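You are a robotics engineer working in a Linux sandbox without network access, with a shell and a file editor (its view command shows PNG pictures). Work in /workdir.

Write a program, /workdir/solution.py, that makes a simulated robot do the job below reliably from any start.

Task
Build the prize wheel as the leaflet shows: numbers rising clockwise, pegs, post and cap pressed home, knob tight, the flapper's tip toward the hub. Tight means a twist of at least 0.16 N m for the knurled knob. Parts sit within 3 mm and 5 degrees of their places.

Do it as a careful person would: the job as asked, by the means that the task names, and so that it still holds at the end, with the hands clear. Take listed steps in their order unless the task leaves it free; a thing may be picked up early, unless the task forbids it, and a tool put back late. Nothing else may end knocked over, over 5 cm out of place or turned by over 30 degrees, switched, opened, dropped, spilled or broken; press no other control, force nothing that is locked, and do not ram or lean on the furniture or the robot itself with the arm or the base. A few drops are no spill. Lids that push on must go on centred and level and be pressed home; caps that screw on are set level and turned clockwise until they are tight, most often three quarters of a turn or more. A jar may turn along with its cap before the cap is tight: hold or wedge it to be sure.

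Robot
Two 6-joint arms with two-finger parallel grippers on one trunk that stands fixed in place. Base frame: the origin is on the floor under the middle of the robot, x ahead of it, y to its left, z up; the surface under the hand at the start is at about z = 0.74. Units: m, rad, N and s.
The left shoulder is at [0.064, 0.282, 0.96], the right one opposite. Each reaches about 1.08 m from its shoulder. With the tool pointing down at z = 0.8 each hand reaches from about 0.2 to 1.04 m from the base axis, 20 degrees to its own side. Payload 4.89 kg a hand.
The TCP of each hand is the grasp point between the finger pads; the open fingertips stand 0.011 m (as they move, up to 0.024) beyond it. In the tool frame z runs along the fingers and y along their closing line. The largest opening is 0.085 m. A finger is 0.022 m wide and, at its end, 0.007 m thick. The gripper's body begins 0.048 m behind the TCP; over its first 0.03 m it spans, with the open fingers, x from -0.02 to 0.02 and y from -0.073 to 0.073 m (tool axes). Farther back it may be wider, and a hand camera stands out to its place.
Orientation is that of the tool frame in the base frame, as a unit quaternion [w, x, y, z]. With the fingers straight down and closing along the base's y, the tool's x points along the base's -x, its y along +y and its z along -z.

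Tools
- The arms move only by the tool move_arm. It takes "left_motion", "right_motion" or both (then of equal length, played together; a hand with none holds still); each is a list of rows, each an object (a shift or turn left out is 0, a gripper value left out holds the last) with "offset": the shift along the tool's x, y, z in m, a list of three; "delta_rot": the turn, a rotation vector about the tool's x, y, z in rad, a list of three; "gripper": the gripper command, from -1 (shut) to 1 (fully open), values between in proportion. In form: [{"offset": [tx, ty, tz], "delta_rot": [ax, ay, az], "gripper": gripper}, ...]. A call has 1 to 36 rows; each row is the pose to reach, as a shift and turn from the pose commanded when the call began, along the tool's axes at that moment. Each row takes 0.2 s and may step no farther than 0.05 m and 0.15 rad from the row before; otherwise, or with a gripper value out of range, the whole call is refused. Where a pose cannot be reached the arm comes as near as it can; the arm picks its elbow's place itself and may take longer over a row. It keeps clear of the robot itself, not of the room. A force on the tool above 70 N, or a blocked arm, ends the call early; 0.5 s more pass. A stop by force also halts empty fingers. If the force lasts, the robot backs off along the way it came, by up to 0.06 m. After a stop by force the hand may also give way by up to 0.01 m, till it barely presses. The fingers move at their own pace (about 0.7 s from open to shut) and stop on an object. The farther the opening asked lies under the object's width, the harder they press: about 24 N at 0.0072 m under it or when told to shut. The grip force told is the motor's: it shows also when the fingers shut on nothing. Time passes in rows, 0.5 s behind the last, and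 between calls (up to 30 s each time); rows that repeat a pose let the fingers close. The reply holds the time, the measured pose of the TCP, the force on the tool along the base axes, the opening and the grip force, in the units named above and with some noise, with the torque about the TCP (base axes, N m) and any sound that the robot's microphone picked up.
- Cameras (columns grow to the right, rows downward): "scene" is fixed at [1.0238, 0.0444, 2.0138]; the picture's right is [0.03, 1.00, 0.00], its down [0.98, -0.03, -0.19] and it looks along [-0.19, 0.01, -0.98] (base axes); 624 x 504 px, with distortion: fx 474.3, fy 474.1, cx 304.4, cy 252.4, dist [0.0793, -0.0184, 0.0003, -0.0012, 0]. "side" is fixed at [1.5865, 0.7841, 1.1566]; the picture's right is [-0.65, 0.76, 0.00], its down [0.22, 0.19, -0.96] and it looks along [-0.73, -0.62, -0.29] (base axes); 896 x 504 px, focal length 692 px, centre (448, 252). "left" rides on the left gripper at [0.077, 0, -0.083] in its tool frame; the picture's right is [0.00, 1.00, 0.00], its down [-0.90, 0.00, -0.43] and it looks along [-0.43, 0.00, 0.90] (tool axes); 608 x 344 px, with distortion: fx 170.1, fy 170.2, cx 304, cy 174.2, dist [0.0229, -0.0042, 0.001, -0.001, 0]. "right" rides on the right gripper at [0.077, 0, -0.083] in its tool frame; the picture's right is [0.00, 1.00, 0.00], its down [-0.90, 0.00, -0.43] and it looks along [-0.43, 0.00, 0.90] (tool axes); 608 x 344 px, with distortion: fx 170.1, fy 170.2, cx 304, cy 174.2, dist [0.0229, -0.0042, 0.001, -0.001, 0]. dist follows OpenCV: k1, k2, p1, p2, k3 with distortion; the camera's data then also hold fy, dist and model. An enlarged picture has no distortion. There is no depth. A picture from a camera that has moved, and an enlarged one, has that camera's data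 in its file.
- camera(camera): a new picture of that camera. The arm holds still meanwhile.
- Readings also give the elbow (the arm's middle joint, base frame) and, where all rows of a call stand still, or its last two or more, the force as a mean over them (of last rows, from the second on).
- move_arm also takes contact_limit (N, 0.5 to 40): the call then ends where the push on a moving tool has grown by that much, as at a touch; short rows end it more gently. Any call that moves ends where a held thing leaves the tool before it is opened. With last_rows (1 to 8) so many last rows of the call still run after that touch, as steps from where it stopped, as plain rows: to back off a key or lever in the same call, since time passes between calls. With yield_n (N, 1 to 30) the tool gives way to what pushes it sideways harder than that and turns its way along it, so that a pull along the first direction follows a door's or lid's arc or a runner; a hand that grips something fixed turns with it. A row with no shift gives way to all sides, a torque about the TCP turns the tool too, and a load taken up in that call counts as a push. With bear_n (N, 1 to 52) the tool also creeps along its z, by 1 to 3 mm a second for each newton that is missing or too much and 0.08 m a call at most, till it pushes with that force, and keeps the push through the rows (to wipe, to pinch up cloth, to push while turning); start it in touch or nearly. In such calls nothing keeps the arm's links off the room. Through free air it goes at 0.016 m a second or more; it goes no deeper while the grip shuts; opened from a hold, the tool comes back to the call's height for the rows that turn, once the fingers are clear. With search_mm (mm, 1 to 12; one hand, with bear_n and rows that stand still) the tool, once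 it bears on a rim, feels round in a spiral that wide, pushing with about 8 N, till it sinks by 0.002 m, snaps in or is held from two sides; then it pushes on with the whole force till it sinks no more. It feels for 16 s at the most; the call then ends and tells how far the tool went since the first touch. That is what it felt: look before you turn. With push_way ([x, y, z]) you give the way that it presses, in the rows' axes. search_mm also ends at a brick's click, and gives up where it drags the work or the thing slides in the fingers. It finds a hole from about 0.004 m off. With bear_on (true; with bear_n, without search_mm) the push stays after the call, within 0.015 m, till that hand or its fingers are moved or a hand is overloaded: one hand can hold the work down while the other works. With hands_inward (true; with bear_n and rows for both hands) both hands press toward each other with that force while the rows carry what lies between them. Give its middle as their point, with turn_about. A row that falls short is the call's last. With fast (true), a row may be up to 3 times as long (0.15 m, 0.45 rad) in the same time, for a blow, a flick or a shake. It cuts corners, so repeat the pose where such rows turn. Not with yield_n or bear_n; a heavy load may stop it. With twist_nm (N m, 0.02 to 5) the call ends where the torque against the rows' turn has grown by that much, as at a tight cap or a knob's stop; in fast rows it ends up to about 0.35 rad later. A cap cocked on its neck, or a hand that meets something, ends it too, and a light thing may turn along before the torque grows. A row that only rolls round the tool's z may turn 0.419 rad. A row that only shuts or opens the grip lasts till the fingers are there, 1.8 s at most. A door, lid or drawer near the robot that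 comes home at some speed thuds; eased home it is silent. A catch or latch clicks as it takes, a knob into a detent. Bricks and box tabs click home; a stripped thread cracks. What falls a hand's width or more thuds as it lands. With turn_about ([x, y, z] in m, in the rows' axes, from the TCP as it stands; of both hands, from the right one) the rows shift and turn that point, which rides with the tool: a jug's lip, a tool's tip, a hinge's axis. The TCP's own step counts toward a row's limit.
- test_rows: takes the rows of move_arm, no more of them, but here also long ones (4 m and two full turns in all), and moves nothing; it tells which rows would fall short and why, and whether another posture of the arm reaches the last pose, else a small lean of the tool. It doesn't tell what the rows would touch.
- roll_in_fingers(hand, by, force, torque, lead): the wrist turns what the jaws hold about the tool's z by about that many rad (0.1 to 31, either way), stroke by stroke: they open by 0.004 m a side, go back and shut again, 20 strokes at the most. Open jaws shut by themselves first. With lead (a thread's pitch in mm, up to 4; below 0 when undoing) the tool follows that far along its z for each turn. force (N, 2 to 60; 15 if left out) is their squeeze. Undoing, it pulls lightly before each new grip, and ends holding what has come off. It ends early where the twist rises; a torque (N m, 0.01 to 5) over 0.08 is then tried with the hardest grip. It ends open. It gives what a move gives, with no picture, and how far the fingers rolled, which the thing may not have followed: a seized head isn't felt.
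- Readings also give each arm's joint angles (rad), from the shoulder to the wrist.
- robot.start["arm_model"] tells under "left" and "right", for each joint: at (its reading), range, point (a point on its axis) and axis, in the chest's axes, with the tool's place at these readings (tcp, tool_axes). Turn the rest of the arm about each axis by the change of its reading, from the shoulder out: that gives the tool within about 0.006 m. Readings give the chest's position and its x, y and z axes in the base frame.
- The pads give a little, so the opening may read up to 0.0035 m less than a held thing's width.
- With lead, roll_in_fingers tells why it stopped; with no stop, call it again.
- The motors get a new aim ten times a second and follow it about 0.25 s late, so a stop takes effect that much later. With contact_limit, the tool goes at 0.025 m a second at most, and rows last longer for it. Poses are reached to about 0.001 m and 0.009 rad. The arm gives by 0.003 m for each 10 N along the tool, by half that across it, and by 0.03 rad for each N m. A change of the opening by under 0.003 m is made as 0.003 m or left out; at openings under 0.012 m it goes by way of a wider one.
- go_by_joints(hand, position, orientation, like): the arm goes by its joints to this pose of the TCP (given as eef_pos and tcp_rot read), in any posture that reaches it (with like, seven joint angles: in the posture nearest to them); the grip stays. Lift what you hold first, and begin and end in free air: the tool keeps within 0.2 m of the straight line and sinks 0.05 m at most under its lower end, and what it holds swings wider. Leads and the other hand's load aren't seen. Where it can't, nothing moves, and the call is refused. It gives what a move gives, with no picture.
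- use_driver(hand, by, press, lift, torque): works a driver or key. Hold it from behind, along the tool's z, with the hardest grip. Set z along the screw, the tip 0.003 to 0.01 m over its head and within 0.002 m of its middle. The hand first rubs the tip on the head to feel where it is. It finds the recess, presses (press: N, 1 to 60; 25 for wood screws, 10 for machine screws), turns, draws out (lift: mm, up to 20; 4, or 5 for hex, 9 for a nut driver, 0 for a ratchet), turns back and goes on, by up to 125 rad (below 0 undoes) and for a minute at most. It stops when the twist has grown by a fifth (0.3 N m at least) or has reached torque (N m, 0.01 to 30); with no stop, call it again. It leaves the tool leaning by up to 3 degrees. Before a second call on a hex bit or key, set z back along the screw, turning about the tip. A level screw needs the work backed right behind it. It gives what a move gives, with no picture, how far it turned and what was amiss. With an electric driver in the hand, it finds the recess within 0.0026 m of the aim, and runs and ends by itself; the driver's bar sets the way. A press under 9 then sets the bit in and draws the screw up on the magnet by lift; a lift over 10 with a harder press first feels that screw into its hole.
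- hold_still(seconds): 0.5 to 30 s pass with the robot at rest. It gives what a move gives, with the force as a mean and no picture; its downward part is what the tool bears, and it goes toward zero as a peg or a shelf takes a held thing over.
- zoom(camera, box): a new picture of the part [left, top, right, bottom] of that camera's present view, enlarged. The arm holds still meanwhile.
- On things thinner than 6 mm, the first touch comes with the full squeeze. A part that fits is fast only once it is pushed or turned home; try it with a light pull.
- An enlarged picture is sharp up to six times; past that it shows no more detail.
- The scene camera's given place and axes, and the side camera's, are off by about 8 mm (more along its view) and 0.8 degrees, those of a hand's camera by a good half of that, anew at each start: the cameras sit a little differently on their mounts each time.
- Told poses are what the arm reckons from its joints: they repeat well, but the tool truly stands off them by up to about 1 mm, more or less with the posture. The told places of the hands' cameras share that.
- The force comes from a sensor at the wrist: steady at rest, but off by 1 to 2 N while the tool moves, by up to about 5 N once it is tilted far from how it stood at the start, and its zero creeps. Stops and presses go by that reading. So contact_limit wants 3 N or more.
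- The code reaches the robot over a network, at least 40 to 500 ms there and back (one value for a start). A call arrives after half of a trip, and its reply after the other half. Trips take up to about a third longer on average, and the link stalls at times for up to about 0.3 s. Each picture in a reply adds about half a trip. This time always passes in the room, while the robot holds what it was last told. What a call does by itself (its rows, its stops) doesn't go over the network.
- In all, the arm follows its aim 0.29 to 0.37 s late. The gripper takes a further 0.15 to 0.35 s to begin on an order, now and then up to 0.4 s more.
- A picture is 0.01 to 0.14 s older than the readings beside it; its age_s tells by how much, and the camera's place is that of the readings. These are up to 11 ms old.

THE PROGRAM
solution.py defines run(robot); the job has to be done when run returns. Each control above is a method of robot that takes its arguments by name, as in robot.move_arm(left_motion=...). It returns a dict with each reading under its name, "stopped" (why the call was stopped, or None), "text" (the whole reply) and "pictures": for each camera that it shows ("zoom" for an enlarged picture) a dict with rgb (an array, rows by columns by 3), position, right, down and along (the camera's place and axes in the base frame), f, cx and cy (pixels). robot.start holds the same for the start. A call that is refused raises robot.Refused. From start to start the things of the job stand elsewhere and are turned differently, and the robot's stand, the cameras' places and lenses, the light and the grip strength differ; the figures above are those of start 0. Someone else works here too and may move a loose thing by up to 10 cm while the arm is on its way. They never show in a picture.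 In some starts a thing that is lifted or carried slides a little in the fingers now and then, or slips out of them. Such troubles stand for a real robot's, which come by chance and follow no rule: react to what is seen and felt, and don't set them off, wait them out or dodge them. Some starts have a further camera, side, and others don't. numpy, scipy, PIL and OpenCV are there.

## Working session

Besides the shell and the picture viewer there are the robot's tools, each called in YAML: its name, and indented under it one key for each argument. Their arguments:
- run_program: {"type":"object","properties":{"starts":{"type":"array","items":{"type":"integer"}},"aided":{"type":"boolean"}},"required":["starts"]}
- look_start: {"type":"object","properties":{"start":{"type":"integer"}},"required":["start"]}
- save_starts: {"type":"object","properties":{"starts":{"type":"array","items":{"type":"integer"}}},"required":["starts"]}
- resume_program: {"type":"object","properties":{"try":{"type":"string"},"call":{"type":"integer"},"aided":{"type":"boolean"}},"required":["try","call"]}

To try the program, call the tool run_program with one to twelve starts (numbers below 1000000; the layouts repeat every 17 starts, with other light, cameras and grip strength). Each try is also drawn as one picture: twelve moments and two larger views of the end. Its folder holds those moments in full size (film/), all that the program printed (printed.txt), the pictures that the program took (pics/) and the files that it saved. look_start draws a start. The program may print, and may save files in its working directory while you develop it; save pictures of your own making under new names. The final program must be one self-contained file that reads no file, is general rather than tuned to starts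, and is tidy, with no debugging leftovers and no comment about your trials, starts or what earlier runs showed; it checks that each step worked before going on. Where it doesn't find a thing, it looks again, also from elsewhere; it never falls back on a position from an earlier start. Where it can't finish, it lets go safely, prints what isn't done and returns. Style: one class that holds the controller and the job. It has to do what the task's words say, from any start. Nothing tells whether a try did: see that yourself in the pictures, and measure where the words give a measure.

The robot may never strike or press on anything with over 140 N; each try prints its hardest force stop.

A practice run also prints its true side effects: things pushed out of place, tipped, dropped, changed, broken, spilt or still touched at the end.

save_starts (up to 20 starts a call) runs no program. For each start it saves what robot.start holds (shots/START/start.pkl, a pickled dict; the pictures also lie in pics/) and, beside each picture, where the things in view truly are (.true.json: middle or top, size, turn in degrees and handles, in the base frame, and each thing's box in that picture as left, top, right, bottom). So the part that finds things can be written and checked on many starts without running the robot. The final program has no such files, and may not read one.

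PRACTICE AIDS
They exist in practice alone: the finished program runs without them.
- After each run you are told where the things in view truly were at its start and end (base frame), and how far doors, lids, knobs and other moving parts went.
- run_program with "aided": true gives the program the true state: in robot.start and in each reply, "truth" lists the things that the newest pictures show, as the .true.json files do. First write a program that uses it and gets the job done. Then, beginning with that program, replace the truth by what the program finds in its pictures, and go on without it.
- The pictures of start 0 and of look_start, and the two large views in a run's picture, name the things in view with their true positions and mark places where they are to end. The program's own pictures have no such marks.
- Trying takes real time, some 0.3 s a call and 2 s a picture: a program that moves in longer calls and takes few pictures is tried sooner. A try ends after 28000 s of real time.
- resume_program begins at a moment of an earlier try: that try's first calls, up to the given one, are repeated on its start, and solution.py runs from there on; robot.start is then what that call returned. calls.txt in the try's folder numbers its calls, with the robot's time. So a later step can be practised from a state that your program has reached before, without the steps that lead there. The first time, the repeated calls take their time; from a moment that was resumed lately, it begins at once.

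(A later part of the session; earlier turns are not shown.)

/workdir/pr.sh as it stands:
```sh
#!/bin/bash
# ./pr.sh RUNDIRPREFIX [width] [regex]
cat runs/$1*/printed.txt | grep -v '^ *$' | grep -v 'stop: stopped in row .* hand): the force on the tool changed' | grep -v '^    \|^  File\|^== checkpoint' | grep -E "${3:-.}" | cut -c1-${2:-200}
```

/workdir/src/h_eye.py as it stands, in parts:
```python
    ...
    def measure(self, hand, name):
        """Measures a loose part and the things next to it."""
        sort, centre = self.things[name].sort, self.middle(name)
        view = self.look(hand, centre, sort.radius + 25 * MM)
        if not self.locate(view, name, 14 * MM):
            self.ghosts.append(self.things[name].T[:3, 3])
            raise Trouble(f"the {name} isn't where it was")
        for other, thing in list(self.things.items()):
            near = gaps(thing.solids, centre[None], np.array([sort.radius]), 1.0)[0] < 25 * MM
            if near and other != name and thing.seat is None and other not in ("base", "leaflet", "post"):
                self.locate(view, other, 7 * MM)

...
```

run_program:
  starts: [250,251,252,253,254,255,256,257,258,259,260,261]

```text
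start 250: the program ran to its end; ended at 301 s after 174 calls; force stops 0; side effects: none; picture: runs/055_start250/film.png
truly, at the start (base frame, m): thrust bearing middle [1.028, 0.039, 0.745], turned 48.0 degrees; wooden wheel middle [0.753, -0.474, 0.752], turned 41.0 degrees; red segment middle [0.578, 0.413, 0.746], turned 43.0 degrees; yellow segment middle [0.703, 0.361, 0.746], turned -80.0 degrees; green segment middle [0.867, 0.447, 0.746], turned -52.0 degrees; white segment middle [0.473, 0.272, 0.746], turned 81.0 degrees; blue segment middle [0.777, 0.215, 0.746], turned -124.0 degrees; orange segment middle [0.659, 0.149, 0.746], turned -135.0 degrees; hub cover middle [0.484, -0.449, 0.748], turned 142.0 degrees; red flapper middle [0.593, 0.253, 0.745], turned 40.0 degrees; brass peg middle [0.632, -0.215, 0.745], turned -26.0 degrees; brass peg middle [0.895, -0.109, 0.745], turned 162.0 degrees; brass peg middle [0.615, -0.09, 0.745], turned -75.0 degrees; brass peg middle [0.579, 0.018, 0.745], turned -170.0 degrees; brass peg middle [0.723, -0.27, 0.745], turned 125.0 degrees; brass peg middle [0.522, -0.336, 0.745], turned 18.0 degrees
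truly, at the end (base frame, m): thrust bearing middle [1.109, 0.069, 0.745], turned 48.0 degrees; wooden wheel middle [0.753, -0.474, 0.752], turned 41.0 degrees; red segment middle [0.578, 0.413, 0.746], turned 43.0 degrees; yellow segment middle [0.703, 0.361, 0.746], turned -80.0 degrees; green segment middle [0.867, 0.447, 0.746], turned -52.0 degrees; white segment middle [0.473, 0.272, 0.746], turned 81.0 degrees; blue segment middle [0.777, 0.215, 0.746], turned -124.0 degrees; orange segment middle [0.659, 0.149, 0.746], turned -135.0 degrees; hub cover middle [0.484, -0.449, 0.748], turned 142.0 degrees; red flapper middle [0.593, 0.253, 0.745], turned 40.0 degrees; brass peg middle [0.632, -0.215, 0.745], turned -26.0 degrees; brass peg middle [0.895, -0.109, 0.745], turned 162.0 degrees; brass peg middle [0.615, -0.09, 0.745], turned -75.0 degrees; brass peg middle [0.579, 0.018, 0.745], turned -170.0 degrees; brass peg middle [0.723, -0.27, 0.745], turned 125.0 degrees; brass peg middle [0.522, -0.336, 0.745], turned 18.0 degrees
d can take the bearing.
[151 121s] work base 0.9495 (740.2 -90.4 -0.0 h90.0 t0.0)
[152 121s] locate leaflet 0.7754 (513.1 -69.9 -0.1 h-0.2 t61.0) v010
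== checkpoint 162 real 437
Setback: no hand can take the bearing.
[163 121s] work base 0.9435 (740.2 -90.4 -0.0 h90.0 t0.0)
[164 121s] locate leaflet 0.7728 (512.9 -69.8 -0.1 h-0.2 t61.0) v011
== checkpoint 174 real 467
Setback: no hand can take the bearing.
Not done: bearing, wheel, segment 1, segment 2, segment 3, segment 4, segment 5, segment 6, peg 1, peg 2, peg 3, peg 4, peg 5, peg 6, cover, knob, post, flapper, cap.
real 468 s, 174 calls

start 251: the program ran to its end; ended at 1324 s after 658 calls; force stops 0; side effects: none; picture: runs/055_start251/film.png
truly, at the start (base frame, m): thrust bearing middle [0.9, 0.071, 0.745], turned -17.0 degrees; wooden wheel middle [0.785, -0.291, 0.752], turned 98.0 degrees; red segment middle [0.841, 0.361, 0.746], turned -5.0 degrees; yellow segment middle [0.55, 0.299, 0.746], turned 141.0 degrees; green segment middle [0.912, 0.488, 0.746], turned 42.0 degrees; white segment middle [0.678, 0.255, 0.746], turned 106.0 degrees; blue segment middle [0.726, 0.453, 0.746], turned 75.0 degrees; orange segment middle [0.916, 0.237, 0.746], turned -61.0 degrees; hub cover middle [0.425, -0.326, 0.748], turned -97.0 degrees; red flapper middle [0.756, 0.178, 0.745], turned 107.0 degrees; brass peg middle [0.606, -0.286, 0.745], turned -72.0 degrees; brass peg middle [0.541, -0.369, 0.745], turned -96.0 degrees; brass peg middle [0.617, 0.012, 0.745], turned 85.0 degrees; brass peg middle [0.609, -0.096, 0.745], turned 33.0 degrees; brass peg middle [0.85, 0.154, 0.745], turned 163.0 degrees; brass peg middle [0.609, 0.192, 0.745], turned 58.0 degrees
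truly, at the end (base frame, m): thrust bearing middle [0.74, -0.04, 0.767], turned -2.0 degrees; wooden wheel middle [0.74, -0.039, 0.784], turned -153.0 degrees; red segment middle [0.801, -0.079, 0.79], turned 57.0 degrees; yellow segment middle [0.736, -0.111, 0.79], turned -3.0 degrees; green segment middle [0.676, -0.072, 0.79], turned -63.0 degrees; white segment middle [0.68, 0.0, 0.79], turned -123.0 degrees; blue segment middle [0.744, 0.032, 0.79], turned 177.0 degrees; orange segment middle [0.804, -0.007, 0.79], turned 117.0 degrees; hub cover middle [0.74, -0.039, 0.804], turned -98.0 degrees; red flapper middle [0.74, 0.087, 0.801], turned 90.0 degrees; brass peg middle [0.849, -0.045, 0.792], turned -36.0 degrees; brass peg middle [0.799, 0.052, 0.792], turned 25.0 degrees; brass peg middle [0.789, -0.137, 0.792], turned -110.0 degrees; brass peg middle [0.631, -0.034, 0.792], turned -146.0 degrees; brass peg middle [0.69, 0.058, 0.792], turned 118.0 degrees; brass peg middle [0.68, -0.131, 0.792], turned -171.0 degrees
ommanded pose now li
[646] heard snap cap
[646 1305s] touched cap [ 0.37 -0.28  0.38 -1.22 -1.58  7.29] [ 0.  -0.1 -0.1]
[648 1308s] pressed cap 12 True [ 0.57  0.12  0.18 -0.85 -4.39  7.29] [-3.2  1.2 12.5]
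[653 1314s] locate wheel 0.955 (738.9 -40.1 30.8 h177.0 t0.0) v163
[654 1314s] inspect cap 0.963 (739.5 102.2 66.5 h89.9 t0.4) v164 [ 0.39  0.1   0.28  2.36 -7.28 -0.  ]
[656 1318s] locate wheel 0.9326 (739.0 -39.8 30.9 h176.9 t0.0) v165
[657 1318s] inspect flapper 1 (739.6 101.9 56.1 h-90.5 t0.0) v166 [-0.14  0.02 -0.11  0.    0.    0.87]
The prize wheel is built.
real 1920 s, 658 calls

start 252: the program ran to its end; ended at 1280 s after 663 calls; force stops 0; side effects: none; picture: runs/055_start252/film.png
truly, at the start (base frame, m): thrust bearing middle [0.873, 0.122, 0.745], turned 90.0 degrees; wooden wheel middle [0.88, -0.363, 0.752], turned 91.0 degrees; red segment middle [0.969, 0.235, 0.746], turned 164.0 degrees; yellow segment middle [0.617, 0.41, 0.746], turned 174.0 degrees; green segment middle [0.775, 0.397, 0.746], turned 117.0 degrees; white segment middle [0.538, 0.251, 0.746], turned -13.0 degrees; blue segment middle [0.766, 0.191, 0.746], turned -174.0 degrees; orange segment middle [1.021, 0.363, 0.746], turned 152.0 degrees; hub cover middle [0.641, -0.492, 0.748], turned 32.0 degrees; red flapper middle [0.631, 0.014, 0.745], turned -95.0 degrees; brass peg middle [0.659, -0.376, 0.745], turned 107.0 degrees; brass peg middle [0.59, -0.191, 0.745], turned 26.0 degrees; brass peg middle [0.626, 0.105, 0.745], turned -3.0 degrees; brass peg middle [0.68, -0.227, 0.745], turned -133.0 degrees; brass peg middle [0.776, 0.129, 0.745], turned 142.0 degrees; brass peg middle [0.964, -0.11, 0.745], turned 33.0 degrees
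truly, at the end (base frame, m): thrust bearing middle [0.791, -0.09, 0.767], turned 134.0 degrees; wooden wheel middle [0.79, -0.09, 0.784], turned 26.0 degrees; red segment middle [0.849, -0.131, 0.79], turned 57.0 degrees; yellow segment middle [0.785, -0.162, 0.79], turned -4.0 degrees; green segment middle [0.725, -0.121, 0.79], turned -64.0 degrees; white segment middle [0.73, -0.05, 0.79], turned -124.0 degrees; blue segment middle [0.795, -0.019, 0.79], turned 176.0 degrees; orange segment middle [0.854, -0.059, 0.79], turned 116.0 degrees; hub cover middle [0.79, -0.09, 0.804], turned 61.0 degrees; red flapper middle [0.79, 0.037, 0.801], turned 90.0 degrees; brass peg middle [0.851, 0.0, 0.792], turned 41.0 degrees; brass peg middle [0.729, -0.181, 0.792], turned -52.0 degrees; brass peg middle [0.837, -0.188, 0.792], turned -20.0 degrees; brass peg middle [0.681, -0.082, 0.792], turned 129.0 degrees; brass peg middle [0.898, -0.098, 0.792], turned -33.0 degrees; brass peg middle [0.742, 0.008, 0.792], turned 95.0 degrees
the commanded pose now l
[651] heard snap cap
[651 1262s] touched cap [-0.32  0.09  0.56  2.8  -0.37 -1.63] [0.3 0.9 0.1]
[653 1265s] pressed cap 12 True [-0.12  0.09 -0.04  1.21 -1.59 -1.63] [-2.1 -0.9 10.2]
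[658 1270s] locate wheel 1 (789.5 -90.3 31.5 h-4.1 t0.0) v184
[659 1270s] inspect cap 1 (790.2 51.6 66.6 h89.8 t0.8) v185 [-0.55  0.22  0.24  2.84 13.11 -0.  ]
[661 1274s] locate wheel 0.9648 (789.8 -90.2 31.4 h-4.1 t0.0) v186
[662 1274s] inspect flapper 0.9286 (790.5 52.3 56.2 h-91.1 t0.0) v187 [ -0.09   0.1   -0.11   0.     0.   -11.11]
The prize wheel is built.
real 1915 s, 663 calls

start 253: the program ran to its end; ended at 1367 s after 758 calls; force stops 0; side effects: none; picture: runs/055_start253/film.png
truly, at the start (base frame, m): thrust bearing middle [0.594, 0.078, 0.745], turned -174.0 degrees; wooden wheel middle [0.882, -0.487, 0.752], turned -138.0 degrees; red segment middle [0.779, 0.098, 0.746], turned 97.0 degrees; yellow segment middle [0.576, 0.307, 0.746], turned -112.0 degrees; green segment middle [0.759, 0.294, 0.746], turned -59.0 degrees; white segment middle [0.503, 0.18, 0.746], turned 32.0 degrees; blue segment middle [1.044, 0.1, 0.746], turned -92.0 degrees; orange segment middle [1.021, -0.038, 0.746], turned -110.0 degrees; hub cover middle [0.577, -0.566, 0.748], turned 36.0 degrees; red flapper middle [0.844, 0.04, 0.745], turned 89.0 degrees; brass peg middle [0.551, -0.453, 0.745], turned -124.0 degrees; brass peg middle [0.69, 0.007, 0.745], turned 71.0 degrees; brass peg middle [0.541, -0.301, 0.745], turned -146.0 degrees; brass peg middle [0.62, -0.464, 0.745], turned 1.0 degrees; brass peg middle [0.702, 0.07, 0.745], turned 47.0 degrees; brass peg middle [0.661, -0.413, 0.745], turned -9.0 degrees
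truly, at the end (base frame, m): thrust bearing middle [0.741, -0.19, 0.767], turned -134.0 degrees; wooden wheel middle [0.74, -0.191, 0.784], turned 150.0 degrees; red segment middle [0.803, -0.155, 0.79], turned 119.0 degrees; yellow segment middle [0.802, -0.228, 0.79], turned 60.0 degrees; green segment middle [0.739, -0.262, 0.79], turned 0.0 degrees; white segment middle [0.678, -0.226, 0.79], turned -60.0 degrees; blue segment middle [0.678, -0.154, 0.79], turned -120.0 degrees; orange segment middle [0.74, -0.119, 0.79], turned 179.0 degrees; hub cover middle [0.74, -0.19, 0.804], turned 140.0 degrees; red flapper middle [0.74, -0.063, 0.801], turned 90.0 degrees; brass peg middle [0.795, -0.096, 0.792], turned 22.0 degrees; brass peg middle [0.794, -0.285, 0.792], turned -18.0 degrees; brass peg middle [0.685, -0.285, 0.792], turned -82.0 degrees; brass peg middle [0.631, -0.19, 0.792], turned -151.0 degrees; brass peg middle [0.849, -0.191, 0.792], turned 26.0 degrees; brass peg middle [0.686, -0.096, 0.792], turned -131.0 degrees
the force on the tool changed by as much as was asked; the commanded pose now li
[747] heard snap cap
[747 1350s] touched cap [ 0.34 -0.55  0.32  2.81  0.36  2.29] [-0.6 -0.1 -0.6]
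[749 1353s] pressed cap 12 True [ 0.64 -0.55 -0.18  0.73 -5.61  2.29] [-0.3  1.5 11.9]
[754 1358s] locate wheel 0.9393 (739.4 -191.2 31.2 h-60.4 t0.0) v185
[755 1358s] inspect cap 0.9444 (739.8 -47.9 66.7 h89.8 t0.5) v186 [ 1.07  0.13  0.32  1.96 -8.69  0.  ]
[757 1362s] locate wheel 0.8901 (739.7 -191.0 31.3 h-0.2 t0.0) v187
Setback: the wheel has turned by itself.
The prize wheel is built.
real 1961 s, 758 calls

start 254: the program ran to its end; ended at 1351 s after 640 calls; force stops 0; side effects: none; picture: runs/055_start254/film.png
truly, at the start (base frame, m): thrust bearing middle [0.571, 0.083, 0.745], turned 156.0 degrees; wooden wheel middle [0.835, -0.448, 0.752], turned 117.0 degrees; red segment middle [0.964, 0.054, 0.746], turned -57.0 degrees; yellow segment middle [0.785, 0.266, 0.746], turned -45.0 degrees; green segment middle [0.763, 0.405, 0.746], turned 142.0 degrees; white segment middle [0.636, 0.192, 0.746], turned -74.0 degrees; blue segment middle [0.591, 0.294, 0.746], turned -178.0 degrees; orange segment middle [0.905, -0.201, 0.746], turned -105.0 degrees; hub cover middle [0.559, -0.562, 0.748], turned 16.0 degrees; red flapper middle [0.549, 0.162, 0.745], turned 156.0 degrees; brass peg middle [0.581, -0.017, 0.745], turned 108.0 degrees; brass peg middle [0.611, -0.142, 0.745], turned -32.0 degrees; brass peg middle [0.582, -0.389, 0.745], turned 131.0 degrees; brass peg middle [0.626, -0.276, 0.745], turned 107.0 degrees; brass peg middle [0.755, -0.255, 0.745], turned 50.0 degrees; brass peg middle [0.615, -0.049, 0.745], turned 94.0 degrees
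truly, at the end (base frame, m): thrust bearing middle [0.74, -0.14, 0.767], turned 144.0 degrees; wooden wheel middle [0.74, -0.14, 0.784], turned -30.0 degrees; red segment middle [0.802, -0.175, 0.79], turned 60.0 degrees; yellow segment middle [0.74, -0.212, 0.79], turned 0.0 degrees; green segment middle [0.678, -0.176, 0.79], turned -60.0 degrees; white segment middle [0.677, -0.104, 0.79], turned -120.0 degrees; blue segment middle [0.74, -0.068, 0.79], turned 180.0 degrees; orange segment middle [0.803, -0.104, 0.79], turned 119.0 degrees; hub cover middle [0.74, -0.14, 0.804], turned 61.0 degrees; red flapper middle [0.74, -0.013, 0.801], turned 90.0 degrees; brass peg middle [0.686, -0.045, 0.792], turned 167.0 degrees; brass peg middle [0.631, -0.14, 0.792], turned -125.0 degrees; brass peg middle [0.795, -0.234, 0.792], turned 25.0 degrees; brass peg middle [0.795, -0.045, 0.792], turned 18.0 degrees; brass peg middle [0.849, -0.14, 0.792], turned -60.0 degrees; brass peg middle [0.686, -0.234, 0.792], turned -148.0 degrees
 pose now li
[628] heard snap cap
[628 1329s] touched cap [ 0.41 -0.01  1.05  3.28  7.57 -5.25] [0.7 0.5 0.1]
[630 1333s] pressed cap 12 True [ 0.51 -0.11  0.25  2.43  3.18 -5.25] [-0.9  2.4 11.3]
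[635 1339s] locate wheel 0.9116 (740.0 -140.1 30.9 h179.9 t0.0) v171
[636 1339s] inspect cap 0.9815 (739.9 2.6 66.9 h90.1 t0.6) v172 [  0.8    0.18   0.42   2.19 -11.09   0.  ]
[638 1344s] locate wheel 0.875 (740.5 -139.4 30.8 h-180.0 t0.0) v173
[639 1344s] inspect flapper 0.9518 (740.3 2.3 56.4 h-90.1 t0.0) v174 [-0.41  0.17 -0.07  0.    0.    0.07]
The prize wheel is built.
real 1810 s, 640 calls

start 255: the program ran to its end; ended at 1480 s after 735 calls; force stops 0; side effects: none; picture: runs/055_start255/film.png
truly, at the start (base frame, m): thrust bearing middle [0.986, 0.152, 0.745], turned -78.0 degrees; wooden wheel middle [0.892, -0.356, 0.752], turned -171.0 degrees; red segment middle [0.587, 0.289, 0.746], turned -137.0 degrees; yellow segment middle [0.529, 0.459, 0.746], turned -18.0 degrees; green segment middle [0.694, 0.461, 0.746], turned -76.0 degrees; white segment middle [0.73, 0.288, 0.746], turned 101.0 degrees; blue segment middle [0.933, 0.394, 0.746], turned 153.0 degrees; orange segment middle [0.903, 0.281, 0.746], turned -147.0 degrees; hub cover middle [0.48, -0.439, 0.748], turned 178.0 degrees; red flapper middle [0.706, 0.197, 0.745], turned 40.0 degrees; brass peg middle [0.805, -0.167, 0.745], turned 94.0 degrees; brass peg middle [0.597, -0.317, 0.745], turned -128.0 degrees; brass peg middle [0.566, 0.095, 0.745], turned 177.0 degrees; brass peg middle [0.668, -0.164, 0.745], turned -170.0 degrees; brass peg middle [0.622, -0.095, 0.745], turned -81.0 degrees; brass peg middle [0.606, -0.248, 0.745], turned 66.0 degrees
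truly, at the end (base frame, m): thrust bearing middle [0.74, -0.041, 0.767], turned -97.0 degrees; wooden wheel middle [0.74, -0.04, 0.784], turned 90.0 degrees; red segment middle [0.802, -0.076, 0.79], turned 61.0 degrees; yellow segment middle [0.74, -0.112, 0.79], turned 1.0 degrees; green segment middle [0.677, -0.076, 0.79], turned -60.0 degrees; white segment middle [0.678, -0.005, 0.79], turned -120.0 degrees; blue segment middle [0.739, 0.032, 0.79], turned -180.0 degrees; orange segment middle [0.802, -0.004, 0.79], turned 120.0 degrees; hub cover middle [0.74, -0.04, 0.804], turned -152.0 degrees; red flapper middle [0.74, 0.087, 0.801], turned 90.0 degrees; brass peg middle [0.794, 0.054, 0.792], turned 96.0 degrees; brass peg middle [0.685, 0.054, 0.792], turned 124.0 degrees; brass peg middle [0.686, -0.135, 0.792], turned -176.0 degrees; brass peg middle [0.849, -0.04, 0.792], turned -39.0 degrees; brass peg middle [0.795, -0.135, 0.792], turned 11.0 degrees; brass peg middle [0.631, -0.041, 0.792], turned 135.0 degrees
manded pose now li
[723] heard snap cap
[723 1463s] touched cap [ 0.25 -0.31  0.34 -0.26 -1.98 -3.41] [ 0.1 -0.5  0. ]
[725 1466s] pressed cap 12 True [ 0.45 -0.31 -0.06  1.98 -0.26 -3.41] [-0.8 -0.3 11.9]
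[730 1472s] locate wheel 0.919 (739.1 -41.1 30.6 h0.3 t0.0) v178
[731 1472s] inspect cap 0.9815 (739.5 102.2 67.0 h90.1 t0.3) v179 [ 0.62 -0.57  0.91 -2.88 -4.47  0.  ]
[733 1475s] locate wheel 0.9101 (739.1 -40.6 30.8 h0.4 t0.0) v180
[734 1475s] inspect flapper 0.9535 (739.8 102.3 56.0 h-90.2 t0.0) v181 [-0.74  0.81 -0.08  0.    0.   -4.19]
The prize wheel is built.
real 2099 s, 735 calls

start 256: the program ran to its end; ended at 1341 s after 738 calls; force stops 0; side effects: none; picture: runs/055_start256/film.png
truly, at the start (base frame, m): thrust bearing middle [0.416, -0.331, 0.745], turned -111.0 degrees; wooden wheel middle [0.553, 0.374, 0.752], turned 71.0 degrees; red segment middle [0.54, -0.504, 0.746], turned -9.0 degrees; yellow segment middle [0.702, -0.555, 0.746], turned 90.0 degrees; green segment middle [0.725, -0.283, 0.746], turned 172.0 degrees; white segment middle [0.532, -0.267, 0.746], turned -104.0 degrees; blue segment middle [0.767, -0.437, 0.746], turned -172.0 degrees; orange segment middle [0.385, -0.013, 0.746], turned 103.0 degrees; hub cover middle [0.866, 0.308, 0.748], turned 25.0 degrees; red flapper middle [0.746, -0.157, 0.745], turned -77.0 degrees; brass peg middle [0.805, -0.071, 0.745], turned -124.0 degrees; brass peg middle [0.691, 0.109, 0.745], turned 161.0 degrees; brass peg middle [0.537, 0.127, 0.745], turned -147.0 degrees; brass peg middle [0.635, -0.22, 0.745], turned -87.0 degrees; brass peg middle [0.469, -0.14, 0.745], turned 80.0 degrees; brass peg middle [0.817, -0.29, 0.745], turned 50.0 degrees
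truly, at the end (base frame, m): thrust bearing middle [0.611, -0.01, 0.767], turned -100.0 degrees; wooden wheel middle [0.61, -0.01, 0.784], turned -89.0 degrees; red segment middle [0.546, 0.024, 0.79], turned -119.0 degrees; yellow segment middle [0.608, 0.062, 0.79], turned -178.0 degrees; green segment middle [0.671, 0.028, 0.79], turned 121.0 degrees; white segment middle [0.674, -0.044, 0.79], turned 62.0 degrees; blue segment middle [0.613, -0.082, 0.79], turned 1.0 degrees; orange segment middle [0.549, -0.047, 0.79], turned -58.0 degrees; hub cover middle [0.61, -0.01, 0.804], turned -5.0 degrees; red flapper middle [0.61, -0.137, 0.801], turned -91.0 degrees; brass peg middle [0.558, -0.105, 0.792], turned 167.0 degrees; brass peg middle [0.719, -0.007, 0.792], turned 32.0 degrees; brass peg middle [0.667, -0.103, 0.792], turned -95.0 degrees; brass peg middle [0.662, 0.086, 0.792], turned 81.0 degrees; brass peg middle [0.501, -0.012, 0.792], turned -149.0 degrees; brass peg middle [0.553, 0.083, 0.792], turned 87.0 degrees
now l
[727] heard snap cap
[727 1325s] touched cap [ 0.38 -0.58  0.15 -0.37 -2.8   2.01] [ 1.   0.3 -0.6]
[729 1328s] pressed cap 12 True [ 0.68 -0.28 -0.55 -0.74 -5.61  2.01] [ 0.3 -0.8 12.4]
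[733 1333s] locate wheel 0.9666 (609.7 -8.2 31.3 h-178.5 t0.0) v182
[734 1333s] inspect cap 0.9444 (609.7 -151.7 67.1 h-90.1 t0.8) v183 [  0.99   0.27   0.75  -4.05 -13.62  -0.  ]
[736 1337s] locate wheel 0.9316 (609.6 -8.5 31.8 h-178.4 t0.0) v184
[737 1337s] inspect flapper 0.9286 (609.7 -151.0 56.3 h89.6 t0.0) v185 [-0.32 -0.28 -0.    0.    0.   -0.96]
The prize wheel is built.
real 1953 s, 738 calls

start 257: the program ran to its end; ended at 1379 s after 699 calls; force stops 0; side effects: none; picture: runs/055_start257/film.png
truly, at the start (base frame, m): thrust bearing middle [0.976, 0.154, 0.745], turned -106.0 degrees; wooden wheel middle [0.827, -0.462, 0.752], turned 86.0 degrees; red segment middle [0.794, 0.141, 0.746], turned 80.0 degrees; yellow segment middle [0.762, 0.296, 0.746], turned -156.0 degrees; green segment middle [0.936, 0.294, 0.746], turned -174.0 degrees; white segment middle [0.714, 0.172, 0.746], turned 87.0 degrees; blue segment middle [0.862, 0.425, 0.746], turned 171.0 degrees; orange segment middle [0.591, 0.32, 0.746], turned 54.0 degrees; hub cover middle [0.525, -0.465, 0.748], turned 61.0 degrees; red flapper middle [0.467, 0.148, 0.745], turned 132.0 degrees; brass peg middle [0.691, -0.29, 0.745], turned -151.0 degrees; brass peg middle [0.587, -0.136, 0.745], turned 39.0 degrees; brass peg middle [0.664, -0.222, 0.745], turned -108.0 degrees; brass peg middle [0.676, 0.068, 0.745], turned -167.0 degrees; brass peg middle [0.861, 0.054, 0.745], turned 23.0 degrees; brass peg middle [0.663, -0.056, 0.745], turned 53.0 degrees
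truly, at the end (base frame, m): thrust bearing middle [0.79, -0.14, 0.767], turned -105.0 degrees; wooden wheel middle [0.79, -0.14, 0.784], turned -89.0 degrees; red segment middle [0.852, -0.175, 0.79], turned 61.0 degrees; yellow segment middle [0.791, -0.212, 0.79], turned 1.0 degrees; green segment middle [0.729, -0.177, 0.79], turned -59.0 degrees; white segment middle [0.727, -0.106, 0.79], turned -119.0 degrees; blue segment middle [0.788, -0.068, 0.79], turned -179.0 degrees; orange segment middle [0.851, -0.103, 0.79], turned 121.0 degrees; hub cover middle [0.79, -0.14, 0.804], turned 90.0 degrees; red flapper middle [0.79, -0.013, 0.801], turned 90.0 degrees; brass peg middle [0.899, -0.138, 0.792], turned 14.0 degrees; brass peg middle [0.737, -0.236, 0.792], turned -83.0 degrees; brass peg middle [0.846, -0.233, 0.792], turned -108.0 degrees; brass peg middle [0.681, -0.143, 0.792], turned 119.0 degrees; brass peg middle [0.733, -0.047, 0.792], turned 83.0 degrees; brass peg middle [0.842, -0.045, 0.792], turned -82.0 degrees
he commanded pose now l
[687] heard snap cap
[687 1360s] touched cap [ 0.56  0.09 -0.09  1.59  1.21 -3.71] [-0.1  0.3 -0.5]
[689 1364s] pressed cap 12 True [ 0.36  0.09 -0.99  2.42 -3.19 -3.71] [-1.7 -0.8 12.6]
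[694 1370s] locate wheel 1 (788.5 -140.9 31.1 h-119.2 t0.0) v182
[695 1370s] inspect cap 1 (790.1 1.2 66.6 h89.4 t0.6) v183 [-0.36  0.22  0.37  5.59  8.83  0.  ]
[697 1373s] locate wheel 0.9935 (788.1 -141.1 31.4 h-119.0 t0.0) v184
[698 1373s] inspect flapper 0.9405 (790.1 1.5 56.1 h-91.3 t0.0) v185 [-0.13 -0.08 -0.04  0.    0.   -9.73]
The prize wheel is built.
real 1977 s, 699 calls

start 258: the program ran to its end; ended at 1228 s after 654 calls; force stops 0; side effects: none; picture: runs/055_start258/film.png
truly, at the start (base frame, m): thrust bearing middle [0.604, 0.272, 0.745], turned 124.0 degrees; wooden wheel middle [0.815, -0.356, 0.752], turned 45.0 degrees; red segment middle [0.695, 0.282, 0.746], turned 70.0 degrees; yellow segment middle [0.545, 0.463, 0.746], turned -15.0 degrees; green segment middle [0.889, 0.33, 0.746], turned -174.0 degrees; white segment middle [0.438, 0.269, 0.746], turned 66.0 degrees; blue segment middle [0.767, 0.446, 0.746], turned -41.0 degrees; orange segment middle [0.904, 0.123, 0.746], turned 104.0 degrees; hub cover middle [0.504, -0.427, 0.748], turned 161.0 degrees; red flapper middle [0.67, 0.424, 0.745], turned -178.0 degrees; brass peg middle [0.593, -0.328, 0.745], turned -154.0 degrees; brass peg middle [0.494, -0.079, 0.745], turned 46.0 degrees; brass peg middle [0.492, -0.101, 0.745], turned -161.0 degrees; brass peg middle [0.531, -0.312, 0.745], turned -33.0 degrees; brass peg middle [0.622, 0.164, 0.745], turned -46.0 degrees; brass peg middle [0.528, 0.077, 0.745], turned 81.0 degrees
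truly, at the end (base frame, m): thrust bearing middle [0.69, -0.04, 0.767], turned 112.0 degrees; wooden wheel middle [0.69, -0.04, 0.784], turned 148.0 degrees; red segment middle [0.75, -0.078, 0.79], turned 58.0 degrees; yellow segment middle [0.687, -0.112, 0.79], turned -1.0 degrees; green segment middle [0.627, -0.074, 0.79], turned -62.0 degrees; white segment middle [0.628, -0.003, 0.79], turned -121.0 degrees; blue segment middle [0.692, 0.032, 0.79], turned 178.0 degrees; orange segment middle [0.753, -0.006, 0.79], turned 118.0 degrees; hub cover middle [0.69, -0.04, 0.804], turned -169.0 degrees; red flapper middle [0.69, 0.087, 0.801], turned 90.0 degrees; brass peg middle [0.632, -0.133, 0.792], turned -162.0 degrees; brass peg middle [0.747, 0.053, 0.792], turned 35.0 degrees; brass peg middle [0.638, 0.056, 0.792], turned 155.0 degrees; brass peg middle [0.799, -0.043, 0.792], turned -53.0 degrees; brass peg middle [0.581, -0.037, 0.792], turned -153.0 degrees; brass peg middle [0.741, -0.136, 0.792], turned -14.0 degrees
; the commanded pose now l
[643] heard snap cap
[643 1212s] touched cap [-0.39  0.11  0.25 -1.22  1.59  1.13] [0.1 0.2 0.1]
[645 1215s] pressed cap 12 True [ 0.41 -0.09 -0.35  0.    0.    1.13] [-2.8 -2.2 13. ]
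[649 1219s] locate wheel 1 (687.8 -39.6 31.5 h178.5 t0.0) v184
[650 1219s] inspect cap 1 (688.4 102.3 66.8 h90.0 t0.5) v185 [ 0.32  0.04  0.43  5.32  7.4  -0.  ]
[652 1222s] locate wheel 0.9896 (688.2 -39.7 31.5 h178.6 t0.0) v186
[653 1222s] inspect flapper 0.9471 (688.6 101.9 56.4 h-90.2 t0.0) v187 [ 0.08  0.21  0.01  0.    0.   -0.46]
The prize wheel is built.
real 1756 s, 654 calls

start 259: the program ran to its end; ended at 1227 s after 686 calls; force stops 0; side effects: none; picture: runs/055_start259/film.png
truly, at the start (base frame, m): thrust bearing middle [0.838, 0.269, 0.745], turned 108.0 degrees; wooden wheel middle [0.964, -0.426, 0.752], turned -37.0 degrees; red segment middle [0.999, 0.02, 0.746], turned 147.0 degrees; yellow segment middle [0.733, 0.332, 0.746], turned 89.0 degrees; green segment middle [0.987, 0.363, 0.746], turned 11.0 degrees; white segment middle [0.522, 0.197, 0.746], turned 96.0 degrees; blue segment middle [0.538, 0.331, 0.746], turned 1.0 degrees; orange segment middle [0.694, 0.094, 0.746], turned 75.0 degrees; hub cover middle [0.707, -0.469, 0.748], turned 95.0 degrees; red flapper middle [0.604, -0.012, 0.745], turned 180.0 degrees; brass peg middle [0.665, -0.068, 0.745], turned -98.0 degrees; brass peg middle [0.751, -0.353, 0.745], turned -67.0 degrees; brass peg middle [0.914, -0.071, 0.745], turned 105.0 degrees; brass peg middle [0.702, -0.293, 0.745], turned 158.0 degrees; brass peg middle [0.431, -0.411, 0.745], turned 151.0 degrees; brass peg middle [0.83, 0.078, 0.745], turned 52.0 degrees
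truly, at the end (base frame, m): thrust bearing middle [0.79, -0.14, 0.767], turned 108.0 degrees; wooden wheel middle [0.79, -0.14, 0.784], turned -91.0 degrees; red segment middle [0.853, -0.176, 0.79], turned 59.0 degrees; yellow segment middle [0.789, -0.212, 0.79], turned -1.0 degrees; green segment middle [0.727, -0.175, 0.79], turned -61.0 degrees; white segment middle [0.727, -0.103, 0.79], turned -120.0 degrees; blue segment middle [0.791, -0.068, 0.79], turned 179.0 degrees; orange segment middle [0.852, -0.105, 0.79], turned 119.0 degrees; hub cover middle [0.791, -0.14, 0.804], turned 125.0 degrees; red flapper middle [0.79, -0.012, 0.801], turned 90.0 degrees; brass peg middle [0.735, -0.234, 0.792], turned 153.0 degrees; brass peg middle [0.899, -0.141, 0.792], turned -48.0 degrees; brass peg middle [0.681, -0.139, 0.792], turned -107.0 degrees; brass peg middle [0.844, -0.235, 0.792], turned -56.0 degrees; brass peg middle [0.845, -0.046, 0.792], turned 21.0 degrees; brass peg middle [0.736, -0.045, 0.792], turned 161.0 degrees
anded pose now li
[675 1213s] touched cap [ 0.22 -0.25  1.41 -5.68  2.78  7.11] [-0.7 -0.3  1.3]
[677] heard snap cap
[677 1216s] pressed cap 12 True [-0.08 -0.05  0.21 -5.68  2.78  7.11] [-2.7  0.9  9.2]
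[681 1220s] locate wheel 0.9013 (790.0 -140.4 31.1 h-0.3 t0.0) v175
[682 1220s] inspect cap 0.9815 (790.1 2.1 66.6 h89.7 t1.0) v176 [ 0.19  0.36  0.53 14.65 -8.27  0.  ]
[684 1222s] locate wheel 0.9026 (790.1 -140.3 31.4 h-0.3 t0.0) v177
[685 1222s] inspect flapper 0.9878 (790.0 2.4 56.0 h-90.5 t0.0) v178 [-0.47 -0.46 -0.08  0.    0.    7.29]
The prize wheel is built.
real 1770 s, 686 calls

start 260: the program ran to its end; ended at 1220 s after 670 calls; force stops 0; side effects: none; picture: runs/055_start260/film.png
truly, at the start (base frame, m): thrust bearing middle [0.85, 0.263, 0.745], turned -99.0 degrees; wooden wheel middle [0.938, -0.329, 0.752], turned 37.0 degrees; red segment middle [0.725, 0.292, 0.746], turned 81.0 degrees; yellow segment middle [0.621, 0.488, 0.746], turned -3.0 degrees; green segment middle [0.739, 0.47, 0.746], turned 27.0 degrees; white segment middle [0.502, 0.32, 0.746], turned -56.0 degrees; blue segment middle [0.603, 0.367, 0.746], turned 96.0 degrees; orange segment middle [0.946, 0.374, 0.746], turned -178.0 degrees; hub cover middle [0.558, -0.486, 0.748], turned -159.0 degrees; red flapper middle [0.916, 0.045, 0.745], turned 127.0 degrees; brass peg middle [0.516, -0.255, 0.745], turned 11.0 degrees; brass peg middle [0.622, -0.347, 0.745], turned 167.0 degrees; brass peg middle [0.884, -0.02, 0.745], turned 70.0 degrees; brass peg middle [0.871, -0.072, 0.745], turned 68.0 degrees; brass peg middle [0.687, -0.17, 0.745], turned 28.0 degrees; brass peg middle [0.903, -0.119, 0.745], turned 44.0 degrees
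truly, at the end (base frame, m): thrust bearing middle [0.741, -0.04, 0.767], turned -124.0 degrees; wooden wheel middle [0.74, -0.04, 0.784], turned 148.0 degrees; red segment middle [0.801, -0.079, 0.79], turned 58.0 degrees; yellow segment middle [0.737, -0.112, 0.79], turned -2.0 degrees; green segment middle [0.676, -0.074, 0.79], turned -62.0 degrees; white segment middle [0.68, -0.002, 0.79], turned -122.0 degrees; blue segment middle [0.743, 0.031, 0.79], turned 178.0 degrees; orange segment middle [0.804, -0.007, 0.79], turned 117.0 degrees; hub cover middle [0.74, -0.04, 0.804], turned -114.0 degrees; red flapper middle [0.74, 0.087, 0.801], turned 90.0 degrees; brass peg middle [0.682, -0.133, 0.792], turned -173.0 degrees; brass peg middle [0.799, 0.052, 0.792], turned 22.0 degrees; brass peg middle [0.631, -0.036, 0.792], turned 134.0 degrees; brass peg middle [0.791, -0.137, 0.792], turned -55.0 degrees; brass peg middle [0.849, -0.045, 0.792], turned -59.0 degrees; brass peg middle [0.69, 0.056, 0.792], turned 155.0 degrees
the commanded pose now l
[657 1202s] touched cap [ 0.22 -0.19  1.27  0.38  2.8  -0.34] [-0.6  0.2  2. ]
[659] heard snap cap
[659 1205s] pressed cap 12 True [ 0.32 -0.39 -0.03  1.21 -1.59 -1.93] [-0.4 -1.1 11.2]
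[664 1210s] locate wheel 1 (739.5 -40.5 31.5 h177.3 t0.0) v167
[665 1210s] inspect cap 0.9815 (740.4 101.9 66.5 h89.7 t0.6) v168 [ 0.2  -0.04  0.22  6.78  6.93  0.  ]
[667 1213s] locate wheel 1 (739.3 -40.5 31.5 h177.4 t0.0) v169
[668 1213s] inspect flapper 0.913 (740.0 101.5 56.4 h-90.5 t0.0) v170 [ 0.22 -0.42  0.05  0.    0.   -0.03]
The prize wheel is built.
real 1828 s, 670 calls

start 261: the program ran to its end; ended at 1265 s after 695 calls; force stops 0; side effects: none; picture: runs/055_start261/film.png
truly, at the start (base frame, m): thrust bearing middle [0.653, 0.111, 0.745], turned -78.0 degrees; wooden wheel middle [0.82, -0.474, 0.752], turned 84.0 degrees; red segment middle [0.911, 0.077, 0.746], turned 167.0 degrees; yellow segment middle [0.555, 0.198, 0.746], turned -64.0 degrees; green segment middle [0.847, 0.216, 0.746], turned -19.0 degrees; white segment middle [0.686, 0.203, 0.746], turned -17.0 degrees; blue segment middle [1.002, 0.364, 0.746], turned -14.0 degrees; orange segment middle [1.036, 0.174, 0.746], turned 97.0 degrees; hub cover middle [0.595, -0.476, 0.748], turned 112.0 degrees; red flapper middle [0.795, 0.104, 0.745], turned -69.0 degrees; brass peg middle [0.666, -0.08, 0.745], turned 93.0 degrees; brass peg middle [0.704, 0.066, 0.745], turned 81.0 degrees; brass peg middle [0.607, -0.039, 0.745], turned -126.0 degrees; brass peg middle [0.591, 0.047, 0.745], turned 158.0 degrees; brass peg middle [0.741, 0.063, 0.745], turned -80.0 degrees; brass peg middle [0.726, 0.12, 0.745], turned -157.0 degrees
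truly, at the end (base frame, m): thrust bearing middle [0.79, -0.14, 0.767], turned -120.0 degrees; wooden wheel middle [0.79, -0.14, 0.784], turned 33.0 degrees; red segment middle [0.854, -0.173, 0.79], turned 64.0 degrees; yellow segment middle [0.794, -0.212, 0.79], turned 3.0 degrees; green segment middle [0.73, -0.179, 0.79], turned -57.0 degrees; white segment middle [0.726, -0.107, 0.79], turned -117.0 degrees; blue segment middle [0.786, -0.068, 0.79], turned -177.0 degrees; orange segment middle [0.851, -0.101, 0.79], turned 124.0 degrees; hub cover middle [0.79, -0.14, 0.804], turned 142.0 degrees; red flapper middle [0.79, -0.012, 0.801], turned 90.0 degrees; brass peg middle [0.899, -0.134, 0.792], turned 46.0 degrees; brass peg middle [0.839, -0.043, 0.792], turned 103.0 degrees; brass peg middle [0.849, -0.231, 0.792], turned -134.0 degrees; brass peg middle [0.681, -0.146, 0.792], turned -176.0 degrees; brass peg middle [0.73, -0.049, 0.792], turned 74.0 degrees; brass peg middle [0.74, -0.237, 0.792], turned -139.0 degrees
mmanded pose now li
[683] heard snap cap
[683 1249s] touched cap [ 0.43 -0.67  0.83  0.37 -2.8  -0.93] [-0.1  0.4  0.8]
[685 1252s] pressed cap 12 True [ 0.23 -0.37  0.13 -0.85 -4.39 -0.93] [-2.9  1.9 13.6]
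[690 1257s] locate wheel 0.9345 (789.9 -140.7 31.2 h3.2 t0.0) v186
[691 1257s] inspect cap 0.9815 (790.0 1.9 66.6 h89.9 t0.5) v187 [ 0.23 -0.17  0.24  1.55 -9.17  0.  ]
[693 1260s] locate wheel 0.9219 (789.7 -140.2 31.1 h3.2 t0.0) v188
[694 1260s] inspect flapper 0.9639 (789.8 2.4 56.2 h-90.2 t0.0) v189 [-0.78 -0.07 -0.13  0.    0.    1.06]
The prize wheel is built.
real 1831 s, 695 calls
```

```bash
cd /workdir; ./pr.sh 055_start250 170 | head -40; echo; for d in runs/0{39,42,43,47,50,55}_*; do echo "$(basename $d): $(grep -h Setback $d/printed.txt | sed 's/Setback: //; s/the //g; s/ where it was/ there/; s/slipped out of fingers/DROP/' | uniq | head -7 | tr '\n' ' ')"; done | cut -c1-230
```

```text
[14 28s] calibrate left 0.9604 [743.58 -89.69 738.73]
[16 32s] calibrate left 0.9553 [740.99 -88.11 735.84]
[18 36s] calibrate left 0.906 [738.13 -86.68 737.71]
[20 42s] calibrate left 0.9402 [737.02 -92.47 737.46]
[20 42s] adjust left 0.9442 [-1.08  3.46 -1.21  0.33 -4.69 -2.65] [739.56 -89.72 740.  ]
[24 55s] calibrate right 0.978 [741.11 -91.85 745.76]
[27 62s] calibrate right 0.9068 [736.12 -89.7  744.84]
[29 67s] calibrate right 0.9591 [738.75 -85.08 743.61]
[31 71s] calibrate right 0.9379 [743.89 -89.5  744.16]
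[31 71s] adjust right 0.9401 [-2.87  0.06  5.6  -2.89  2.06  2.42] [740.06 -90.43 740.  ]
[34 78s] adjust scene 0.9039 [ -0.09  -2.87 -17.09  -5.53   4.19  15.4 ] [740.06 -90.43 740.  ]
[44 78s] plan bearing left  tilt -45 w48 cost 1.2 turn 0 
[46 101s] locate bearing 0.9448 (1026.7 39.6 -0.5 h0.0 t0.0) v001
[48 106s] at grasp [ 0.15  0.2  -0.26 -0.4   0.81 -1.71] [-0.2  1.   0.9]
[49 108s] grip 0 0.048 [-0.3  0.7  3.6]
Setback: the fingers missed the bearing.
[55 121s] work base 0.9413 (740.2 -90.4 -0.0 h90.0 t0.0)
[56 121s] locate leaflet 0.7754 (513.0 -69.9 -0.0 h-0.2 t61.0) v002
Setback: no hand can take the bearing.
[67 121s] work base 0.945 (740.2 -90.4 -0.0 h90.0 t0.0)
[68 121s] locate leaflet 0.7728 (513.0 -69.8 -0.0 h-0.2 t61.0) v003
Setback: no hand can take the bearing.
[79 121s] work base 0.9415 (740.2 -90.4 -0.0 h90.0 t0.0)
[80 121s] locate leaflet 0.7756 (513.2 -69.8 -0.0 h-0.2 t61.0) v004
Setback: no hand can take the bearing.
[91 121s] work base 0.9428 (740.2 -90.4 -0.0 h90.0 t0.0)
[92 121s] locate leaflet 0.7729 (513.0 -69.8 -0.1 h-0.2 t61.0) v005
Setback: no hand can take the bearing.
[103 121s] work base 0.9389 (740.2 -90.4 -0.0 h90.0 t0.0)
[104 121s] locate leaflet 0.7755 (513.1 -69.8 -0.1 h-0.2 t61.0) v006
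Setback: no hand can take the bearing.
[115 121s] work base 0.9338 (740.2 -90.4 -0.0 h90.0 t0.0)
[116 121s] locate leaflet 0.7752 (512.9 -69.8 -0.1 h-0.2 t61.0) v007
Setback: no hand can take the bearing.
[127 121s] work base 0.948 (740.2 -90.4 -0.0 h90.0 t0.0)
[128 121s] locate leaflet 0.7755 (512.9 -69.8 -0.1 h-0.2 t61.0) v008
Setback: no hand can take the bearing.
[139 121s] work base 0.9406 (740.2 -90.4 -0.0 h90.0 t0.0)
[140 121s] locate leaflet 0.7728 (512.9 -69.8 -0.1 h-0.2 t61.0) v009
Setback: no hand can take the bearing.

039_start170: peg 5 doesn't go home. 
039_start171: segment 3 DROP. peg 4 isn't there. peg 6 doesn't go home. no hand can take post. 
039_start173: peg 2 isn't in its seat. post isn't to be seen. flapper DROP. 
039_start174: fingers missed peg 5. wheel isn't there. 
039_start175: segment 5 doesn't go into its seat. peg 6 DROP. peg 3 doesn't go home. 
039_start176: bearing DROP. fingers missed segment 3. peg 1 DROP. peg 4 isn't in its seat. no hand can take peg 4. peg 6 isn't there. no hand can take peg 4. 
039_start177: peg 4 doesn't go home. post isn't there. 
039_start179: peg 1 doesn't go home. 
042_start172: segment 6 DROP. 
042_start178: segment 5 isn't there. peg 1 doesn't go home. 
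042_start180: segment 6 DROP. peg 3 isn't there. 
042_start181: 
042_start182: segment 1 DROP. segment 3 isn't there. 
042_start183: 
042_start184: left hand was stopped in row 18 (left hand): arm was blocked (forearm on something outside); commanded pose is now measured one. move_arm was refused: row 1 steps farther than a row can; nothing moved. peg 6 has slid
042_start185: segment 5 DROP. fingers missed segment 5. left hand fell short. peg 4 DROP. 
042_start186: fingers missed segment 6. segment 5 doesn't go into its seat. segment 5 has slid too far in fingers. 
042_start188: segment 6 DROP. peg 6 isn't there. peg 5 doesn't go home. 
042_start190: fingers missed peg 4. peg 4 doesn't go home. 
042_start193: fingertips missed peg 5. 
043_start204: cap doesn't sit in fingers as it should. 
043_start205: fingers missed segment 1. segment 1 DROP. segment 3 DROP. segment 4 DROP. peg 2 isn't in its seat. 
043_start206: segment 1 DROP. segment 4 DROP. peg 1 DROP. 
043_start207: segment 4 isn't there. peg 1 DROP. peg 1 doesn't go home. peg 3 doesn't go home. 
043_start208: fingers missed peg 5. peg 6 isn't in its seat. 
043_start209: 
043_start210: peg 3 doesn't go home. 
043_start211: fingers missed peg 6. peg 5 doesn't sit in fingers as it should. no hand can take peg 4. 
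043_start213: fingers missed peg 2. peg 5 isn't there. no hand can take peg 2. 
043_start218: fingers missed peg 3. peg 4 doesn't go home. 
043_start219: peg 2 doesn't go home. peg 4 doesn't go home. 
043_start220: peg 6 doesn't go home. 
047_start211: peg 2 doesn't go home. peg 4 doesn't go home. 
047_start213: peg 1 doesn't go home. 
047_start221: wheel DROP. segment 3 DROP. segment 6 DROP. peg 2 DROP. 
047_start222: peg 2 doesn't go home. peg 5 doesn't go home. 
047_start229: 
047_start230: peg 6 doesn't go home. 
047_start231: wheel DROP. segment 2 has slid too far in fingers. segment 3 DROP. segment 4 DROP. peg 6 isn't there. peg 5 DROP. peg 6 isn't to be seen. 
047_start233: bearing isn't there. 
047_start234: fingers missed peg 5. 
047_start235: wheel DROP. 
047_start236: fingers met something at peg 6. knob DROP. no hand can take knob. knob isn't to be seen. no hand can take knob. knob isn't to be seen. no hand can take knob. 
047_start237: peg 1 DROP. wheel has turned by itself. 
050_start238: fingers missed segment 2. left hand fell short. cap doesn't sit in fingers as it should. 
050_start239: peg 1 doesn't go home. peg 3 doesn't go home. 
050_start240: peg 4 doesn't go home. right hand was stopped in row 3 (right hand): held thing left tool; commanded pose is now measured one. 
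050_start241: peg 1 doesn't go home. peg 4 doesn't go home. 
050_start242: fingers missed peg 6. no hand can take peg 6. peg 6 isn't there. fingers missed peg 6. peg 6 isn't there. 
050_start243: peg 5 DROP. segment 1 isn't there. peg 2 doesn't go home. peg 4 doesn't go home. 
050_start244: segment 3 DROP. segment 5 DROP. peg 6 doesn't go home. flapper isn't there. 
050_start245: peg 3 DROP. 
050_start246: fingers missed bearing. 
050_start247: segment 4 isn't there. peg 5 DROP. cover DROP. 
050_start248: 
050_start249: segment 6 DROP. peg 4 DROP. peg 1 doesn't go home. 
055_start250: fingers missed bearing. no hand can take bearing. 
055_start251: fingers missed flapper. 
055_start252: 
055_start253: segment 4 DROP. peg 2 isn't there. peg 5 DROP. wheel has turned by itself. 
055_start254: bearing isn't there. segment 6 DROP. peg 1 doesn't go home. 
055_start255: bearing DROP. peg 1 doesn't go home. 
055_start256: peg 4 doesn't go home. 
055_start257: fingers missed peg 4. peg 3 doesn't go home. 
055_start258: segment 3 isn't there. peg 4 doesn't go home. 
055_start259: wheel isn't there. 
055_start260: peg 1 doesn't go home. post DROP. 
055_start261: bearing isn't there. segment 1 DROP. 
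```

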